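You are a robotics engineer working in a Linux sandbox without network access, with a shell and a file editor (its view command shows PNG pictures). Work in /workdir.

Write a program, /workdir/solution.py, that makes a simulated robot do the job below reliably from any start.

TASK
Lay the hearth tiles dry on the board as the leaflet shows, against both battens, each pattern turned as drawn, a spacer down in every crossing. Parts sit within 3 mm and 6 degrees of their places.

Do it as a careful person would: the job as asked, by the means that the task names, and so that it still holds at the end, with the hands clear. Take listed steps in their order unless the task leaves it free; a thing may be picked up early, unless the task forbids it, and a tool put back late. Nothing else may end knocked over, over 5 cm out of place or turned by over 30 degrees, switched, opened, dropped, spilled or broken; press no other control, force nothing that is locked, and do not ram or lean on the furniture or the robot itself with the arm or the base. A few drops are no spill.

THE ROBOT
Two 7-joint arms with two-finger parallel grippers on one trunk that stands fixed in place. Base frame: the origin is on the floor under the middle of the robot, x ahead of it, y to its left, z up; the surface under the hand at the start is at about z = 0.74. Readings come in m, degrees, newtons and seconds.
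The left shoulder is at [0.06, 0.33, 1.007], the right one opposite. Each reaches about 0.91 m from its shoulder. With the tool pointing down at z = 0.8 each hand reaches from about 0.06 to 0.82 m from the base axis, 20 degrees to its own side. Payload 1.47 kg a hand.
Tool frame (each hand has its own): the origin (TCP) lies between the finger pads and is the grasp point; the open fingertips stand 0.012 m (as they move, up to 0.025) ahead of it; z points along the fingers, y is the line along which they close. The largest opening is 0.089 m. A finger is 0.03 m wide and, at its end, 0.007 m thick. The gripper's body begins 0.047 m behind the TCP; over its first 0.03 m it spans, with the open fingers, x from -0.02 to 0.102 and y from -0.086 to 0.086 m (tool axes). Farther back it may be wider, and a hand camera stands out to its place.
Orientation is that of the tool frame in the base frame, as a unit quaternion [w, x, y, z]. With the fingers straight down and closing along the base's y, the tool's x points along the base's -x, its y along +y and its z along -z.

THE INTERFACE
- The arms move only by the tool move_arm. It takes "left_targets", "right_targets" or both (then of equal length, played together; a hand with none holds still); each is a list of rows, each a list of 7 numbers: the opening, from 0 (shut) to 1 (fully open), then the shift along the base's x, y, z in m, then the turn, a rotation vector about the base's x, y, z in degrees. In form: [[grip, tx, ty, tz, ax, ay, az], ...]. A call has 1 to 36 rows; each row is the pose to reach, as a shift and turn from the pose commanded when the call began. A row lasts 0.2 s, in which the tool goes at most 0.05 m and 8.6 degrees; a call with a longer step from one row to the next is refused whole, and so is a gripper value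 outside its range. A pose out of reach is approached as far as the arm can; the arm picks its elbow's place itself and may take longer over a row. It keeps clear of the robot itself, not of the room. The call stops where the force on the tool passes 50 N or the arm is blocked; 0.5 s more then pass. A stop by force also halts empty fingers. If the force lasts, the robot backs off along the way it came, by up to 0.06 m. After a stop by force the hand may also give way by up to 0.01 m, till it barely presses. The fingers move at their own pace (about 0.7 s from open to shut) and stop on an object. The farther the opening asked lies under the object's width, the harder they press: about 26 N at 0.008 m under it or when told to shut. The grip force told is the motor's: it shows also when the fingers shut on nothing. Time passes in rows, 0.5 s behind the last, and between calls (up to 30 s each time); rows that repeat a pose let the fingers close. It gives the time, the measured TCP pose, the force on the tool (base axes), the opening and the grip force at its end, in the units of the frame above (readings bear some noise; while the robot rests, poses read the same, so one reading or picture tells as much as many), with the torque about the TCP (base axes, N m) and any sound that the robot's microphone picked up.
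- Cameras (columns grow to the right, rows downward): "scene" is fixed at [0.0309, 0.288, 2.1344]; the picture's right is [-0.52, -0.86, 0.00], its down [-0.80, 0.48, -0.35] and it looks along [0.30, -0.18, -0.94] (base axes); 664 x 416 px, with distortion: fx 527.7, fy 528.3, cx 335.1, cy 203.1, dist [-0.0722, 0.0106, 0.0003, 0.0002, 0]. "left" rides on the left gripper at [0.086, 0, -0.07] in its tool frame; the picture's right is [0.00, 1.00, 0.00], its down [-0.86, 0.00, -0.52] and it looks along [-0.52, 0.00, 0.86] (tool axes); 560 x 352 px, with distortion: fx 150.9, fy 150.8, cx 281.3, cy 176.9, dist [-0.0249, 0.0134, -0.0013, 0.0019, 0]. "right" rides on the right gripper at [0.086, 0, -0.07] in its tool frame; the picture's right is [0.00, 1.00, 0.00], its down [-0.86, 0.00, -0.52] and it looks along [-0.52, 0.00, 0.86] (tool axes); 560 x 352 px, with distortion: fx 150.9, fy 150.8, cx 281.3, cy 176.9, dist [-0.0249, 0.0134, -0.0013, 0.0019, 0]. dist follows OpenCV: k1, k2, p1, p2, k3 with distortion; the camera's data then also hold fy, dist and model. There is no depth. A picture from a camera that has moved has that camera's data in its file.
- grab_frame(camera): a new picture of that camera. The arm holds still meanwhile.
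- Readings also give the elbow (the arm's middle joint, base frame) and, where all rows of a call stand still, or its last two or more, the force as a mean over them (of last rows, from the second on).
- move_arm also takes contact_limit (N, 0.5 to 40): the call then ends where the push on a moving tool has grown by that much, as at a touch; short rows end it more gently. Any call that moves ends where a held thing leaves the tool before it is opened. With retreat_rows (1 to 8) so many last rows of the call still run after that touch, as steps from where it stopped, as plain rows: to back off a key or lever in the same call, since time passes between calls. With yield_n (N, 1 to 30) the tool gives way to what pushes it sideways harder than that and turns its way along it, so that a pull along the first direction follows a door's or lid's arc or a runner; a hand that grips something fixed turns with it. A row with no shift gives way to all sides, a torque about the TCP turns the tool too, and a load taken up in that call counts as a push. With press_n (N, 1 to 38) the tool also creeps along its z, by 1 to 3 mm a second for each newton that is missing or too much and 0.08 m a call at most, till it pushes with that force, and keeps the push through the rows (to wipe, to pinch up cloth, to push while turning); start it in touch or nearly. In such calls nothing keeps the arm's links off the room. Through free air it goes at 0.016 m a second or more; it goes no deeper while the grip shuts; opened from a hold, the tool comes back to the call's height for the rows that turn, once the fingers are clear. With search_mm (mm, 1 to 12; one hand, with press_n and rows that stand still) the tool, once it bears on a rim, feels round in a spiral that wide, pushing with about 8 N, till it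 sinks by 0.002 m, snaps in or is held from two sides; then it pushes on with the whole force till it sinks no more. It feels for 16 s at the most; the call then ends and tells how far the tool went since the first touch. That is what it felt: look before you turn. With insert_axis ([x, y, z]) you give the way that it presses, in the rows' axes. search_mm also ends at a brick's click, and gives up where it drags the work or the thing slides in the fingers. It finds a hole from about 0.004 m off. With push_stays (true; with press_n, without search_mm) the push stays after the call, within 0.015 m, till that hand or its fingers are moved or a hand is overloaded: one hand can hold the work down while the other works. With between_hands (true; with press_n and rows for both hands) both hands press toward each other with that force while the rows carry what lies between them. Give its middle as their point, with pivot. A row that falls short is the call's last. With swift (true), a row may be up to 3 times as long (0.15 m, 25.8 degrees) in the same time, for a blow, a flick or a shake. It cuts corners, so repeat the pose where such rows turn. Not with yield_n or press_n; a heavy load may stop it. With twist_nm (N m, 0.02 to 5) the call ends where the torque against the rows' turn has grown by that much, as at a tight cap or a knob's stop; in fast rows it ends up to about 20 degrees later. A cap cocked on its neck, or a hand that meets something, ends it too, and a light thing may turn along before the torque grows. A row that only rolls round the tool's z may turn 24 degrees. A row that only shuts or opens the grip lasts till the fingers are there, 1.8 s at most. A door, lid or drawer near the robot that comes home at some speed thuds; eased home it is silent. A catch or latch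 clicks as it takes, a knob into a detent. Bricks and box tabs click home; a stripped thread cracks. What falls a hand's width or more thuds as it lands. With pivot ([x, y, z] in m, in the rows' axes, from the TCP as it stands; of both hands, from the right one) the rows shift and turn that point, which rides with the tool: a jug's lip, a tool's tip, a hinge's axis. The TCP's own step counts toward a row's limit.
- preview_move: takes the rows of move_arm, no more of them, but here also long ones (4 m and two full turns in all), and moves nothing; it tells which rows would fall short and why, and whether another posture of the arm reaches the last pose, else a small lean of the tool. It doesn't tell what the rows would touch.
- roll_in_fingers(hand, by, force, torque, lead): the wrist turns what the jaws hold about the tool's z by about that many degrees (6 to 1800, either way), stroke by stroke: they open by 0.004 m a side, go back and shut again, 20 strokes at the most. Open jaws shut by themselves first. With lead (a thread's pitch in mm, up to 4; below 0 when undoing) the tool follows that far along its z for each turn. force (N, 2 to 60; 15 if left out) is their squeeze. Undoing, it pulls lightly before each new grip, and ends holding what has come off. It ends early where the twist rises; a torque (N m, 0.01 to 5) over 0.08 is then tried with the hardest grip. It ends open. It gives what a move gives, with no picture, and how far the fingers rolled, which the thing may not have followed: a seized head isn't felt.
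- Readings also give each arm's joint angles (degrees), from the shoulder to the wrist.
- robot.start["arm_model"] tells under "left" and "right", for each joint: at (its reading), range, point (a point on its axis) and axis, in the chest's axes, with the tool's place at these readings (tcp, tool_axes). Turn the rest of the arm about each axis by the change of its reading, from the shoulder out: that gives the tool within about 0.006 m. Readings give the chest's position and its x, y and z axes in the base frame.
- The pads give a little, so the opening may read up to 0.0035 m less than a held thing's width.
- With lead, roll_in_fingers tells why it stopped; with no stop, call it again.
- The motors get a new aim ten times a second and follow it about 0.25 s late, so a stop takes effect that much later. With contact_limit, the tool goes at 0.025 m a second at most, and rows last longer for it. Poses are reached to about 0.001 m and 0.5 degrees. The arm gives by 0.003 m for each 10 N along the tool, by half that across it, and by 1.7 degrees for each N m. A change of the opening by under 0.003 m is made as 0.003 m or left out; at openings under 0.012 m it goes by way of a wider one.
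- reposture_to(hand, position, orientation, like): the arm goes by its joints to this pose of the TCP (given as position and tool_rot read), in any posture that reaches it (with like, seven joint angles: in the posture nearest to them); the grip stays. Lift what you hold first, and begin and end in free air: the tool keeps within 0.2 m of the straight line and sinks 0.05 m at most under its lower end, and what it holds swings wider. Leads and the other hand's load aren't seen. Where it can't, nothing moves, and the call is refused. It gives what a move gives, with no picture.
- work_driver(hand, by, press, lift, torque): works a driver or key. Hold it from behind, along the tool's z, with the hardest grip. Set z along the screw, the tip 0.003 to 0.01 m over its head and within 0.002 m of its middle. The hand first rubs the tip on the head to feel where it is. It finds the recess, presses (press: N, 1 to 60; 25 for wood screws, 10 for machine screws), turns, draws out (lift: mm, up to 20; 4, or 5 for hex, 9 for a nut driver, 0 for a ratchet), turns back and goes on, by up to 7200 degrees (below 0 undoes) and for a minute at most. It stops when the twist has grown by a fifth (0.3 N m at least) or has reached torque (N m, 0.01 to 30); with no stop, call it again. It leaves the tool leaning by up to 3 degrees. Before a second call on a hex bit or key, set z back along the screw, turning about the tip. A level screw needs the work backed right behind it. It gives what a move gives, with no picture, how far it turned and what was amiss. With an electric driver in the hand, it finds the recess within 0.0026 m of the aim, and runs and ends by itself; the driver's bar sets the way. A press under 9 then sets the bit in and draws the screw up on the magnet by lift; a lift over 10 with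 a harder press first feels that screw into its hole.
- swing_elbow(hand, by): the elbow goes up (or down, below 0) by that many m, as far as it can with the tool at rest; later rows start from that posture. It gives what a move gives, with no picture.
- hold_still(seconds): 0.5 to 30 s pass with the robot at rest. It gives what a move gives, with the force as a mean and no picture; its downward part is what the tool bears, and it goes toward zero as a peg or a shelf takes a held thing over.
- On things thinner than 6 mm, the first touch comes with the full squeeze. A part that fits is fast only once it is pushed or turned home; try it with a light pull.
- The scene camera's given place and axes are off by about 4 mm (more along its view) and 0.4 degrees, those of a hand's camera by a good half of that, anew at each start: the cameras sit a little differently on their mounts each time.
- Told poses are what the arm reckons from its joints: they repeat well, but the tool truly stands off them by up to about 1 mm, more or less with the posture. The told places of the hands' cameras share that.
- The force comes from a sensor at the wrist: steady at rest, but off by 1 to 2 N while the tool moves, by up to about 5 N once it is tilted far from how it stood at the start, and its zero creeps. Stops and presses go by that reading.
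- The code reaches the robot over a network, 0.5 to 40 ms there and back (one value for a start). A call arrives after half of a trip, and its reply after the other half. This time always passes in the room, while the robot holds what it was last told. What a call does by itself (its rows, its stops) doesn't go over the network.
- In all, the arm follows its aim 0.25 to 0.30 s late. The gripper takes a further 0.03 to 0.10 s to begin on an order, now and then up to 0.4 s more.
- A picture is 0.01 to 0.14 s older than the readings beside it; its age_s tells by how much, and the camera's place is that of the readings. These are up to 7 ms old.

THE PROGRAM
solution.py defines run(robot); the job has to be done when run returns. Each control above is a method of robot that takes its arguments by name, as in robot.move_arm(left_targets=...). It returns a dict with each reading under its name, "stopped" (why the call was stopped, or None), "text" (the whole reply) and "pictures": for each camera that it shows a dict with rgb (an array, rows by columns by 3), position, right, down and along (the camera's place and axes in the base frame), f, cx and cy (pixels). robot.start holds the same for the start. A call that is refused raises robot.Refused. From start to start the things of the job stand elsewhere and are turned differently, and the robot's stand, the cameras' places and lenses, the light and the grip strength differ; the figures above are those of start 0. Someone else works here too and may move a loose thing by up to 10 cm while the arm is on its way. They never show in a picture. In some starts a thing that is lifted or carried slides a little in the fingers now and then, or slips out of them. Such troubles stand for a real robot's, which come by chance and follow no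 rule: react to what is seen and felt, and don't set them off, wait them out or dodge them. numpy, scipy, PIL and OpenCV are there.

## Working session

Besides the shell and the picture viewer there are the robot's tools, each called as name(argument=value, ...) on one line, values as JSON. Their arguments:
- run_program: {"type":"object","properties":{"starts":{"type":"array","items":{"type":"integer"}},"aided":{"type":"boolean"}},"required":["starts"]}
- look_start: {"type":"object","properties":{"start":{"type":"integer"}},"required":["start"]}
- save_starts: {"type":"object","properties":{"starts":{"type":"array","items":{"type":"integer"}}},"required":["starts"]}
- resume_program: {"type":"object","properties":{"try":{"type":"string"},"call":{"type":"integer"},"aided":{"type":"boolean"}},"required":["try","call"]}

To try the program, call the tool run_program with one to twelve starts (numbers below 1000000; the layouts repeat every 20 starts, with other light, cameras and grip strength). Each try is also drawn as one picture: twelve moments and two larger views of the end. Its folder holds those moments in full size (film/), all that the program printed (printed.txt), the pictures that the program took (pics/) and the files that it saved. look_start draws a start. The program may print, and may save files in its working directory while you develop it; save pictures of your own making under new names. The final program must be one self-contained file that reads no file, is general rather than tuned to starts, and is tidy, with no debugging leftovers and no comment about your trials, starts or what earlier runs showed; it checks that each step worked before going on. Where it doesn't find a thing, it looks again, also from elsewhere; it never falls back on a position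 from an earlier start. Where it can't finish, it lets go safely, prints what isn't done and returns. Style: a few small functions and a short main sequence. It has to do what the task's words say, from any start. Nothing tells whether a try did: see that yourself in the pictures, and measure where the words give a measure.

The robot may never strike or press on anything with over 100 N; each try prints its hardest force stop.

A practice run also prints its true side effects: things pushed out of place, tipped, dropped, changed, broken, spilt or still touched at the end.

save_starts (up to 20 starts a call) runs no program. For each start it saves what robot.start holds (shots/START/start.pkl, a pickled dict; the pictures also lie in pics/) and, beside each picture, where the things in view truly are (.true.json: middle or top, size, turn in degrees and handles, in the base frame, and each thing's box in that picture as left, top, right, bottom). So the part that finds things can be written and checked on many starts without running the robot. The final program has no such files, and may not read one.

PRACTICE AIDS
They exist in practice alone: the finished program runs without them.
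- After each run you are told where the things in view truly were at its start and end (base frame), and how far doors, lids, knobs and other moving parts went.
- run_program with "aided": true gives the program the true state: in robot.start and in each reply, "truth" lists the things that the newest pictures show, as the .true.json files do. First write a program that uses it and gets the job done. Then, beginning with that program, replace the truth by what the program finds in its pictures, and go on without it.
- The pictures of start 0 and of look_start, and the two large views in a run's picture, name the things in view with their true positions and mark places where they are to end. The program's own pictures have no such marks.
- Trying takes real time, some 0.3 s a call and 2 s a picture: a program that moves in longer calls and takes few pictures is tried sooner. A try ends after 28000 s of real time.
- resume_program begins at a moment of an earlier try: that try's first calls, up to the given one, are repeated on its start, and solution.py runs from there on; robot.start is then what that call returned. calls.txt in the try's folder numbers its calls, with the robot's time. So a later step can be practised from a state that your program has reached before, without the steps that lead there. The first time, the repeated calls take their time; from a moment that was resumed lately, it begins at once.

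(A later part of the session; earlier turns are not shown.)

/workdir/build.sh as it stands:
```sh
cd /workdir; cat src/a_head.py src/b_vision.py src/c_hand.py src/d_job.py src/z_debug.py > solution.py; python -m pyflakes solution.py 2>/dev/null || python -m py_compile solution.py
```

```bash
cd /workdir && sh build.sh && wc -l src/*.py solution.py && cat src/a_head.py src/b_vision.py
```

```text
   76 src/a_head.py
  266 src/b_vision.py
  130 src/c_hand.py
  489 src/d_job.py
   38 src/hand0.py
   48 src/z_debug.py
 1009 solution.py
 2056 total
"""Lay the hearth tiles, spacers and border strips on the layout board.

Lengths are in mm and angles in degrees. A pose is (x, y, yaw). The board's frame has its
origin in the inner corner of the battens, x along the long batten and y toward it.
"""
from collections import Counter, namedtuple

import cv2
import numpy as np
from scipy import ndimage, optimize
from scipy.spatial.transform import Rotation

TABLE, SLAB, BATTEN = 740.0, 752.0, 760.0
BOARD_MIDDLE, BOARD_HALF = np.array([108.0, -92.0]), np.array([130.0, 116.0])

# shade is the weight of brightness in matching a kind, worst the misfit that still counts as one.
Kind = namedtuple('Kind', 'half height symmetry shade worst')
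KINDS = {
    'corner': Kind((26, 26), 11, 360, 0.2, 0.2),
    'red': Kind((26, 26), 11, 90, 0.2, 0.15),
    'star': Kind((26, 26), 11, 90, 0.5, 0.4),
    'blue': Kind((26, 26), 11, 360, 0.2, 0.15),
    'strip': Kind((53.5, 9), 11, 180, 0.1, 0.2),
    'spacer': Kind((11, 11), 26, 90, 0.5, 0.25),
}
KNOB = (6, 6)

# Log colour ratios (red/green, green/blue) and log brightness, less those of the table's wood.
RED, BLACK, BLUE = (0.52, 0.0, -0.3), (-0.15, -0.29, -0.8), (-0.49, -0.62, -0.2)
BEIGE, GREEN, DARK_GREEN = (-0.055, 0.0, 0.4), (-0.83, 0.45, -0.1), (-0.83, 0.45, -0.75)
WOOD, GREY, PINE = (0.0, 0.0, 0.0), (-0.15, -0.2, 0.17), (0.065, 0.105)
WOOD_OVER_WHITE = (0.145, 0.245, -0.5)  # the table's wood against the gripper's white body


class Trouble(Exception):
    """A step did not work as planned."""


# ---------------------------------------------------------------- plane geometry

def heading(angle):
    return np.array([np.cos(np.radians(angle)), np.sin(np.radians(angle))])


def wrap(angle, period=360):
    return (angle + period / 2) % period - period / 2


def turned(points, angle):
    c, s = heading(angle)
    return np.asarray(points, float) @ np.array([[c, s], [-s, c]])


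def to_world(pose, points):
    return turned(points, pose[2]) + pose[:2]


def to_local(pose, points):
    return turned(np.asarray(points, float) - pose[:2], -pose[2])


def compose(frame, pose):
    return np.r_[to_world(frame, pose[:2]), frame[2] + pose[2]]


def relative(frame, pose):
    return np.r_[to_local(frame, pose[:2]), wrap(pose[2] - frame[2])]


def at_height(points, z):
    return np.concatenate([points, np.broadcast_to(z, points.shape[:-1])[..., None]], -1)


def mesh(xs, ys):
    return np.stack(np.meshgrid(xs, ys, indexing='ij'), -1).astype(float)


# ---------------------------------------------------------------- pictures

class View:
    """A hand camera's picture; mount is the camera's shift and turn from its told place."""

    def __init__(self, picture, mount, rise=0.0):
        self.picture, self.rise = picture, rise
        self.rgb = picture['rgb'].astype('f4')
        self.focal = np.array([picture['f'], picture.get('fy', picture['f'])])
        self.centre = np.array([picture['cx'], picture['cy']])
        logs = np.log(cv2.GaussianBlur(self.rgb, (0, 0), 0.6) + 6)
        tones = np.dstack([-np.diff(logs), logs.mean(2)])
        wood = np.median(tones[305:345, 200:360], (0, 1)) + WOOD_OVER_WHITE
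        alike = np.linalg.norm((tones - wood)[..., :2], axis=-1) < 0.1
        self.tones = tones - (np.median(tones[alike], 0) if alike.any() else wood.astype('f4'))
        self.remount(mount)

    def remount(self, mount):
        told = np.array([self.picture[name] for name in ('right', 'down', 'along')], float)
        self.eye = 1000 * np.array(self.picture['position']) - (0, 0, self.rise) + mount[:3] @ told
        self.axes = Rotation.from_rotvec(mount[3:], degrees=True).as_matrix() @ told

    def pixels(self, points):
        """Where points show, and whether they do so clear of the gripper."""
        ray = (points - self.eye) @ self.axes.T
        x, y = np.moveaxis(ray[..., :2] / np.maximum(ray[..., 2:], 1), -1, 0)
        k1, k2, p1, p2, k3 = self.picture['dist']
        r2 = np.minimum(x * x + y * y, 6)
        bulge = 1 + r2 * (k1 + r2 * (k2 + r2 * k3))
        bent = np.stack([x * bulge + 2 * p1 * x * y + p2 * (r2 + 2 * x * x),
                         y * bulge + 2 * p2 * x * y + p1 * (r2 + 2 * y * y)], -1) * self.focal
        uv, size = bent + self.centre, np.array(self.rgb.shape[1::-1])
        clear = bent[..., 1] < 9 + 0.8 * np.maximum(0, abs(bent[..., 0]) - 85)
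        return uv.clip(0, size), clear & ((uv > 1) & (uv < size - 2)).all(-1) & (r2 < 6)

    def sample(self, image, points):
        uv, seen = self.pixels(points)
        return cv2.remap(image, uv.astype('f4'), None, cv2.INTER_LINEAR), seen

    def on_plane(self, uv, z):
        """The points at height z that these pixels show."""
        flat = cv2.undistortPointsIter(((uv - self.centre) / self.focal)[:, None], np.eye(3),
                                       np.array(self.picture['dist'], float), None, None,
                                       (cv2.TERM_CRITERIA_COUNT, 20, 0))[:, 0]
        ray = at_height(flat, 1.0) @ self.axes
        return self.eye[:2] + ray[:, :2] * ((z - self.eye[2]) / ray[:, 2])[:, None]


class Plan:
    """What some views show at height z, as seen from straight above."""

    def __init__(self, views, low, high, z, step=2.0, ground=WOOD):
        self.step, self.ground = step, ground
        self.xy = mesh(np.arange(low[0], high[0], step), np.arange(low[1], high[1], step))
        points = at_height(self.xy, z)
        total, weights = 0, 0
        for view in views:
            tones, seen = view.sample(view.tones, points)
            weight = seen * (200 / np.linalg.norm(points - view.eye, axis=-1)) ** 12
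            total, weights = total + (tones - ground) * weight[..., None], weights + weight
        self.seen = weights > 0
        self.tones = (total / np.maximum(weights, 1e-30)[..., None]).astype('f4')

    def misfit(self, tones, mask, shade):
        """For each place, 1 less its correlation with a drawing; shade weighs the brightness."""
        def correlate(image, kernel):
            return cv2.filter2D(image, -1, kernel.astype('f4'), borderType=cv2.BORDER_CONSTANT)
        scale = np.array([1, 1, shade], 'f4')
        image, tones = self.tones * scale, tones * scale * mask[..., None]
        tones[mask, 2] -= tones[mask, 2].mean()
        power = correlate((image ** 2).sum(2), mask) - correlate(image[..., 2], mask) ** 2 / mask.sum()
        shared = sum(correlate(image[..., i], tones[..., i]) for i in range(3))
        own = (tones ** 2).sum()
        return 1 - shared / np.sqrt(own * np.maximum(power, 0.4 * own))

    def matches(self, draw, radius, yaws, shade, worst):
        """(misfit, pose) of the places where draw(points) fits, best first."""
        span = np.arange(-(radius // self.step), radius // self.step + 1) * self.step
        misfits = np.array([self.misfit(*draw(turned(mesh(span, span), -yaw)), shade) for yaw in yaws])
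        best = misfits.min(0)
        peaks = (best == ndimage.minimum_filter(best, 9)) & (best < worst)
        found = [(best[i, j], np.r_[self.xy[i, j], yaws[misfits[:, i, j].argmin()]])
                 for i, j in np.argwhere(peaks)]
        return sorted(found, key=lambda match: match[0])


def outside(half, points):
    """How far points lie outside a centred rectangle; below 0 within."""
    over = abs(points) - half
    return np.linalg.norm(np.maximum(over, 0), axis=-1) + np.minimum(over.max(-1), 0)


def draw_part(kind, points, ground=WOOD):
    """A part's tones over its ground's at points of its own frame, and the mask of it with a rim."""
    x, y = np.moveaxis(points, -1, 0)
    radius, ring = np.hypot(x, y), np.hypot(x - 26, y)
    ray = abs(wrap(np.degrees(np.arctan2(y, x)), 45))
    layers = {
        'corner': [(True, RED), (y > x, BLACK), (abs(y - x) < 2.8, BEIGE)],
        'red': [(True, RED)],
        'star': [(True, BEIGE), (radius < 22 / (1 + ray / 15.6), BLACK)],
        'blue': [(True, BLUE), (ring < 23, BEIGE), (ring < 13.5, RED), (ring < 5.5, BEIGE)],
        'strip': [(True, BLACK)],
        'spacer': [(True, DARK_GREEN), (outside(KNOB, points) <= 0, GREEN)],
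    }[kind]
    gap = radius - 10.5 if kind == 'spacer' else outside(KINDS[kind].half, points)
    tones = np.zeros(x.shape + (3,))
    for region, tone in layers:
        tones[region & (gap <= 0)] = np.subtract(tone, ground)
    return tones, gap < (7 if ground == WOOD else 3)


def foreign(tones):
    """Whether tones are neither the table's wood nor the battens' pine."""
    chroma = tones[..., :2]
    return (np.linalg.norm(chroma, axis=-1) > 0.14) & (np.linalg.norm(chroma - PINE, axis=-1) > 0.14)


def board_marks(tones):
    """Tones reduced to what shows the board, bare or tiled: the battens' pine, and all that is no wood."""
    pine = (tones[..., :2] @ PINE / np.dot(PINE, PINE)).clip(0, 1) * ~foreign(tones)
    return np.dstack([0.4 * pine, 0 * pine, foreign(tones)]).astype('f4')


def draw_board(points):
    """The board's marks at points about its middle, and the mask of it with a rim of table."""
    gap = outside(BOARD_HALF, points)
    x, y = np.moveaxis(points + BOARD_MIDDLE, -1, 0)
    slab = (gap <= 0) & (x > 0) & (y < 0)
    return np.dstack([0.4 * (gap <= 0) * ~slab, 0 * gap, slab]), gap < 14


# ---------------------------------------------------------------- edges

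Trace = namedtuple('Trace', 'outline uv weights seen')


def edge(start, end, z, pitch):
    """Rows (x, y, z, normal x, normal y) along an edge; the normal points to its right."""
    start, end = np.array(start, float), np.array(end, float)
    length = np.linalg.norm(end - start)
    count = max(1, round(length / pitch))
    points = start + np.outer((np.arange(count) + 0.5) / count, end - start)
    return np.c_[at_height(points, z), np.tile(turned((end - start) / length, -90), (count, 1))]


def box_outline(half, pose, base, top, eye):
    """A box's outline as seen from eye: the foot of a side that faces it, else that side's top."""
    rows = []
    for quarter in range(4):
        out, across = half[quarter % 2], half[1 - quarter % 2]
        ends = turned([(out, 1 - across), (out, across - 1)], 90 * quarter)
        facing = to_local(pose, eye[:2]) @ heading(90 * quarter) > out
        rows.append(edge(*ends, base if facing else top, min(across / 1.5, 7)))
    return np.vstack(rows)


def board_outline():
    (left, near), (right, far) = BOARD_MIDDLE - BOARD_HALF, BOARD_MIDDLE + BOARD_HALF
    return np.vstack([edge((3, near), (right - 3, near), SLAB, 8),
                      edge((right, near + 3), (right, -3), SLAB, 8),
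                      edge((right - 3, far), (left + 3, far), BATTEN, 8),
                      edge((left, far - 3), (left, near + 3), BATTEN, 8)])


def edge_profiles(view, outline, pose, span):
    """The strength of the picture's edges across each row of an outline, at the offsets in span."""
    points, normals = to_world(pose, outline[:, :2]), turned(outline[:, 3:], pose[2])
    grid = (points[:, None, None] + normals[:, None, None] * span[:, None, None]
            + turned(normals, 90)[:, None, None] * np.linspace(-2.5, 2.5, 5)[:, None])
    grid = at_height(grid, outline[:, 2, None, None]).reshape(len(outline), -1, 3)
    colours, seen = view.sample(view.rgb, grid)
    colours = colours.reshape(len(outline), len(span), -1, 3).mean(2)
    slope = ndimage.gaussian_filter1d(colours, 0.5 / (span[1] - span[0]), axis=1, order=1)
    return np.linalg.norm(slope, axis=-1), seen.all(1)


def lever(outline):
    """How far each row of an outline moves across itself for each unit of (x, y, yaw)."""
    arm = turned(outline[:, :2], 90) * np.pi / 180
    return np.c_[outline[:, 3:], (arm * outline[:, 3:]).sum(1)]


def snap(view, outline, pose, shift, turn):
    """The pose within that shift and turn at which an outline lies on the strongest edges."""
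    arms = lever(outline)
    reach = shift + turn * abs(arms[:, 2]).max() + 1
    span = np.arange(-reach, reach, 0.25)
    strength, seen = edge_profiles(view, outline, pose, span)
    strength = np.sqrt(strength)
    shifts = np.linspace(-shift, shift, 2 * int(shift / 0.5) + 1)
    tries = np.stack(np.meshgrid(shifts, shifts, np.linspace(-turn, turn, 21)), -1).reshape(-1, 3)
    score = -1e-3 * np.linalg.norm(tries, axis=1)
    for arm, row in zip(arms[seen], strength[seen]):
        score += np.interp(tries @ arm, span, row)
    return compose(pose, tries[score.argmax()])


def trace(view, outline, pose, reach):
    """The pixel of the edge within reach of each row of an outline; its weight is 0 if none."""
    span = np.arange(-reach, reach + 0.1, 0.15)
    strength, seen = edge_profiles(view, outline, pose, span)
    peak = (strength * np.exp(-(span / reach) ** 2)).argmax(1).clip(2, len(span) - 3)
    window = peak[:, None] + np.arange(-2, 3)
    curve = np.polyfit(span[:5] - span[2], np.take_along_axis(strength, window, 1).T, 2)
    vertex = -curve[1] / np.minimum(2 * curve[0], -1e-6)
    found = seen & (abs(vertex) < 0.6) & (curve[2] > 0.25)
    offset = np.where(found, span[peak] + vertex, 0)[:, None]
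    points = at_height(to_world(pose, outline[:, :2] + outline[:, 3:] * offset), outline[:, 2])
    uv = view.pixels(points)[0]
    aside = view.pixels(points + at_height(turned(outline[:, 3:], pose[2]), 0.0))[0]
    return Trace(outline, uv, found * np.minimum(np.linalg.norm(aside - uv, axis=1), 1.0), seen)


def gaps(view, traced, pose, swell=0.0):
    """How far the traced edges lie off the outline at this pose, weighted."""
    rows = traced.outline
    points = to_local(pose, view.on_plane(traced.uv, rows[:, 2]))
    return (((points - rows[:, :2]) * rows[:, 3:]).sum(1) - swell) * traced.weights


def support(traced, errors):
    """The share of an outline's visible rows that have an edge where they should."""
    return ((traced.weights > 0) & (abs(errors) < 0.5)).sum() / max(traced.seen.sum(), 8)


def fit(view, outline, pose, shift, turn):
    """The pose near this one at which an outline shows, and its support."""
    pose = snap(view, outline, pose, shift, turn)
    traced = trace(view, outline, pose, 2.4)
    best = optimize.least_squares(
        lambda d: np.r_[gaps(view, traced, pose + d[:3], d[3]), d * [0.1, 0.1, 0.1, 1.0]],
        np.zeros(4), loss='soft_l1', f_scale=0.2)
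    return pose + best.x[:3], support(traced, best.fun[:-4])


def board_shows(view, rows, board):
    """Whether each side of the board that is in view has the colours of its edge across it."""
    points = to_world(board, rows[:, None, :2] + rows[:, None, 3:] * np.array([[-4], [4]]))
    points = at_height(points, rows[:, 2:3])
    tones, seen = view.sample(view.tones, points)
    inner = np.where(rows[:, 2:3] > SLAB, PINE, GREY[:2])
    steps = ((tones[:, 0, :2] - tones[:, 1, :2]) * inner).sum(1) / (inner ** 2).sum(1)
    sharp = seen.all(1) & (np.linalg.norm(np.diff(view.pixels(points)[0], axis=1)[:, 0], axis=1) > 3)
    sides = [steps[sharp & (rows[:, 3:] @ heading(angle) > 0.5)] for angle in (0, 90, 180, 270)]
    return all(np.median(side) > 0.2 for side in sides if len(side) > 5)


def calibrate(views, board):
    """The camera's mount and the board's pose that its views agree on, and their support."""
    def errors(guess):
        for view in views:
            view.remount(guess[:6])
        return [gaps(view, traced, guess[6:]) for view, traced in zip(views, traces)]

    guess = np.r_[np.zeros(6), board]
    for reach in (12, 6, 3, 2.4):
        traces = [trace(view, BOARD_OUTLINE, guess[6:], reach) for view in views]
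        guess = optimize.least_squares(
            lambda g: np.concatenate(errors(g) + [g[:3] / 20, g[3:6] / 2]),
            guess, loss='cauchy', f_scale=reach / 8).x
    return guess[:6], guess[6:], np.mean(list(map(support, traces, errors(guess))))


BOARD_OUTLINE = board_outline()
```

```bash
cd /workdir && cat src/c_hand.py src/z_debug.py vw.py
```

```text
# ---------------------------------------------------------------- hands
# A stance is the TCP's (x, y, z, yaw, lean). At yaw 0 the camera is on the robot's side of the
# fingers, which close along y; a lean swings the fingertips away from the camera.

CAMERA = np.array([86.0, 0.0, -70.0])
HULL = np.array([(x, y, z) for xs, half, z in (((-15, 15), 45, 25), ((-20, 102), 86, -47), ((-45, 120), 86, -130))
                 for x in np.linspace(*xs, 3) for y in (-half, 0, half)])
PAD, KNUCKLE = 6.45, 13.0  # a finger's thickness at its tip, and from 8 mm above that
CRUISE = 820.0


def tool_axes(stance):
    (c, s), (u, v) = heading(stance[3]), heading(stance[4])
    return np.array([[-c * u, -s, c * v], [-s * u, c, s * v], [-v, 0, -u]])


def tip_length(opening):
    return np.interp(opening, (0, 12, 52, 62, 89), (25, 25.5, 23.3, 21.2, 13))


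def tips_at(xy, z, yaw, lean, opening):
    """The stance that has the fingertips at xy and their lowest corner at height z."""
    ahead, down = heading(lean)[::-1] * tip_length(opening)
    corner = 12 * abs(np.sin(np.radians(lean)))
    return np.r_[xy - ahead * heading(yaw), z + down + corner, yaw, lean]


def raised(stance, by):
    return stance + (0, 0, by, 0, 0)


class Hand:
    def __init__(self, robot, name):
        self.robot, self.name, self.side = robot, name, 1 if name == 'left' else -1
        self.shoulder = np.array([60.0, 330.0 * self.side, 1007.0])
        self.home = np.array([330.0, 420.0 * self.side, 990.0, 60.0 * self.side, 0.0])
        self.mount, self.rise, self.asked = np.zeros(6), 0.0, 89.0
        self.read(robot.start, 1)

    def read(self, reply, trust):
        """Take in a reply, and draw the aim that share of the way toward the measured pose."""
        w, x, y, z = reply[self.name + '_tool_rot']
        turn = Rotation.from_quat([x, y, z, w])
        self.position = 1000 * np.array(reply[self.name + '_position']) - (0, 0, self.rise)
        self.opening = 1000 * reply[self.name + '_opening']
        if trust == 1:
            self.aim, self.turn = self.position, turn
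        self.aim = self.aim + trust * (self.position - self.aim)
        self.turn = Rotation.from_rotvec(trust * (turn * self.turn.inv()).as_rotvec()) * self.turn

    @property
    def stance(self):
        axes = self.turn.as_matrix()
        yaw = np.degrees(np.arctan2(-axes[0, 1], axes[1, 1]))
        return np.r_[self.aim, yaw, np.degrees(np.arcsin(-axes[2, 0]))]

    @property
    def holds(self):
        return self.opening > self.asked + 4

    def bearing(self, point):
        return np.degrees(np.arctan2(point[1] - self.shoulder[1], point[0] - self.shoulder[0]))

    def wrist(self, stance):
        """The wrist's angle; it cannot pass through 0."""
        return self.side * (stance[3] - self.bearing(stance)) % 360

    def strain(self, stance):
        """A cost that grows toward the limits of the arm."""
        hub = stance[:3] - 247 * tool_axes(stance)[:, 2] - self.shoulder
        far, near = np.linalg.norm(hub), np.linalg.norm(hub[:2])
        return (np.interp(far, (650, 705, 720), (0, 3, 100)) + np.interp(near, (130, 160, 260), (100, 4, 0))
                + np.interp(abs(self.wrist(stance) - 180), (150, 163, 170), (0, 1, 100))
                + abs(stance[4]) / 5 + max(0, -self.side * stance[1] - 30) / 40)

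    def path(self, stances, step):
        """Stances at most a row apart that lead through these."""
        rows = [self.stance]
        for goal in stances:
            last, goal = rows[-1], np.array(goal, float)
            goal[3] = (last[3] + self.side * (self.wrist(goal) - self.wrist(last))
                       + self.bearing(goal) - self.bearing(last))
            count = max(np.linalg.norm((goal - last)[:3]) / step, np.linalg.norm((goal - last)[3:]) / 8)
            rows += [*np.linspace(last, goal, int(count) + 2)[1:], goal]
        return rows[1:]

    def run_rows(self, rows, **options):
        """Play one call's stances; False if it was stopped."""
        turns = Rotation.from_matrix([tool_axes(row) for row in rows]) * self.turn.inv()
        targets = np.c_[np.full(len(rows), self.asked / 89), (np.array(rows)[:, :3] - self.aim) / 1000,
                        turns.as_rotvec(degrees=True)]
        reply = self.robot.move_arm(**{self.name + '_targets': targets.tolist()}, **options)
        self.aim, self.turn = rows[-1][:3], turns[-1] * self.turn
        self.read(reply, 0.3)
        arrived = not reply['stopped'] and np.linalg.norm(self.position - rows[-1][:3]) < 3
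        if not arrived:
            self.read(reply, 1)
        return arrived

    def feel(self, *stances, step=40, opening=None, **options):
        """Move through these stances; False if something stopped the hand on the way."""
        if opening is not None:
            self.asked = opening
        rows = self.path(stances, step)
        while rows:
            count = 36 if np.ptp([row[3] for row in [self.stance] + rows[:36]]) < 160 else 20
            if not self.run_rows(rows[:count], **options):
                return False
            rows = rows[count:]
        return True

    def move(self, *stances, **options):
        if not self.feel(*stances, **options):
            raise Trouble(f'the {self.name} hand did not get through')

    def set_fingers(self, opening):
        self.asked = opening
        reply = self.robot.move_arm(**{self.name + '_targets': [[opening / 89] + [0] * 6] * 3})
        self.read(reply, 0)

    def unfold(self):
        """Take up the posture that leaves the wrist its whole range."""
        x, y, z, w = Rotation.from_matrix(tool_axes(self.home)).as_quat()
        self.read(self.robot.reposture_to(hand=self.name, position=(self.home[:3] / 1000).tolist(),
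                                          orientation=[w, x, y, z], like=[30, -20, -20, 125, -10, 75, -115]), 1)

    def view(self):
        return View(self.robot.grab_frame(camera=self.name)['pictures'][self.name], self.mount, self.rise)


np.set_printoptions(precision=2, suppress=True, linewidth=200)
COUNT = [0]
def log(*a):
    print(f'[{COUNT[0]}]', *[f'{x:.2f}' if isinstance(x, (float, np.floating)) else x for x in a], file=open('log.txt', 'a'))
MISFIT = [0]; SLIPPED = [False]
def debug_survey(site, plan, tall):
    img = np.clip(128 + plan.tones[..., [0, 2, 1]] * [200, 110, -200], 0, 255).astype('u1')
    img[tall] //= 2
    img = np.ascontiguousarray(img)
    for part in site.loose:
        pts = (to_world(part.pose, np.array(KINDS[part.kind].half) * [[1, 1], [1, -1], [-1, -1], [-1, 1]]) - FIELD[0]) / plan.step
        cv2.polylines(img, [pts[:, ::-1].astype('i4')], True, (255, 255, 0))
    cv2.imwrite(f'survey{COUNT[0]}.png', img[::-1, ::-1, ::-1])
    log('survey', site.board, {k: sum(p.kind == k for p in site.loose) for k in KINDS})
def debug_view(hand, label):
    hand.view(); log('  pic', label)
RECORDS = []; LAST = [None]
def record(site, view, label, kind, pose, place):
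    import pickle
    h = site.hand
    pic = {k: v for k, v in view.picture.items()}
    RECORDS.append(dict(call=COUNT[0], label=label, kind=kind, pose=None if pose is None else np.array(pose), place=None if place is None else np.array(place), board=site.board.copy(), mount=h.mount.copy(), rise=h.rise, hand=h.name,
        stance=h.stance, position=h.position.copy(), opening=h.opening, picture=pic, truth=LAST[0], laid=[tuple(p) for p in site.laid]))
def dump():
    import pickle
    pickle.dump(RECORDS, open('records.pkl', 'wb'))
class Spy:
    def __init__(s, robot): s.r = robot; s.start = robot.start; s.Refused = robot.Refused
    def __getattr__(s, name):
        f = getattr(s.r, name)
        def g(**kw):
            COUNT[0] += 1
            r = f(**kw)
            if name == 'grab_frame': LAST[0] = r.get('truth')
            if r.get('stopped') and not kw.get('contact_limit'): log('STOP', r['stopped'])
            if r.get('stopped') and 'changed by as much' not in str(r['stopped']) and kw.get('contact_limit'): log('STOP', r['stopped'])
            if r.get('stopped') and 'left the tool' in str(r['stopped']): SLIPPED[0] = True
            if 'sound' in r['text'] or 'heard' in r['text']: log('SOUND', [l for l in r['text'].split('\n') if 'sound' in l or 'heard' in l])
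            return r
        return g
_run = run
def run(robot):
    try:
        _run(Spy(robot))
    finally:
        dump()
import pickle, cv2, numpy as np, sys
def load(s): return pickle.load(open(f'/workdir/shots/{s}/start.pkl','rb'))
def save(n,img): cv2.imwrite(f'/workdir/view/{n}.png',cv2.cvtColor(np.ascontiguousarray(img),cv2.COLOR_RGB2BGR))
import json
def truth(s):
    th={}
    for c in ['scene','left','right']:
        for t in json.load(open(f'/workdir/shots/{s}/pics/000_{c}.true.json'))['things']:
            th[(t['name'],tuple(t['centre']))]=t
    return list(th.values())
import glob, os
def runpics(d):
    out=[]
    for f in sorted(glob.glob(f'{d}/pics/*.png'),key=lambda f:int(os.path.basename(f).split('_')[0])):
        if os.path.basename(f).startswith('000'): continue
        p=json.load(open(f[:-4]+'.json')); p['rgb']=cv2.cvtColor(cv2.imread(f),cv2.COLOR_BGR2RGB); p['file']=f; p['cam']=f[:-4].split('_')[-1]
        for k in ('position','right','down','along','dist'): p[k]=np.array(p[k],float)
        out.append(p)
    return out
def dataset(s):
    d=[x for x in sorted(glob.glob(f'/workdir/runs/*_start{s}')) if os.path.exists(x+'/log.json')][0]
    L=json.load(open(d+'/log.json')); P=runpics(d)
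    for p,(h,l) in zip(P,L['log']): p['label']=l
    return P,L['truth']
def grid(ims,n):
    ims=list(ims)
    while len(ims)%n: ims.append(ims[0]*0)
    return np.vstack([np.hstack(ims[i:i+n]) for i in range(0,len(ims),n)])
def records(run):
    d=glob.glob(f'/workdir/runs/{run:03d}_*') if isinstance(run,int) else [run]
    return pickle.load(open(d[0]+'/records.pkl','rb'))
def rview(r):
    import solution as S
    return S.View(r['picture'],r['mount'],r['rise'])
def up(im,k=2): return cv2.resize(im,None,fx=k,fy=k,interpolation=cv2.INTER_CUBIC)
def rec(run,s): return records(f'/workdir/runs/{run:03d}_start{s}')
def boardview(r,z=763.,step=0.4,lo=(-35,-220),hi=(250,35)):
    import solution as S
    v=rview(r); g=S.mesh(np.arange(lo[0],hi[0],step),np.arange(hi[1],lo[1],-step))
    im,seen=v.sample(v.rgb,S.at_height(S.to_world(r['board'],g),z))
    return (im*seen[...,None]).transpose(1,0,2).clip(0,255).astype('u1').copy()
```

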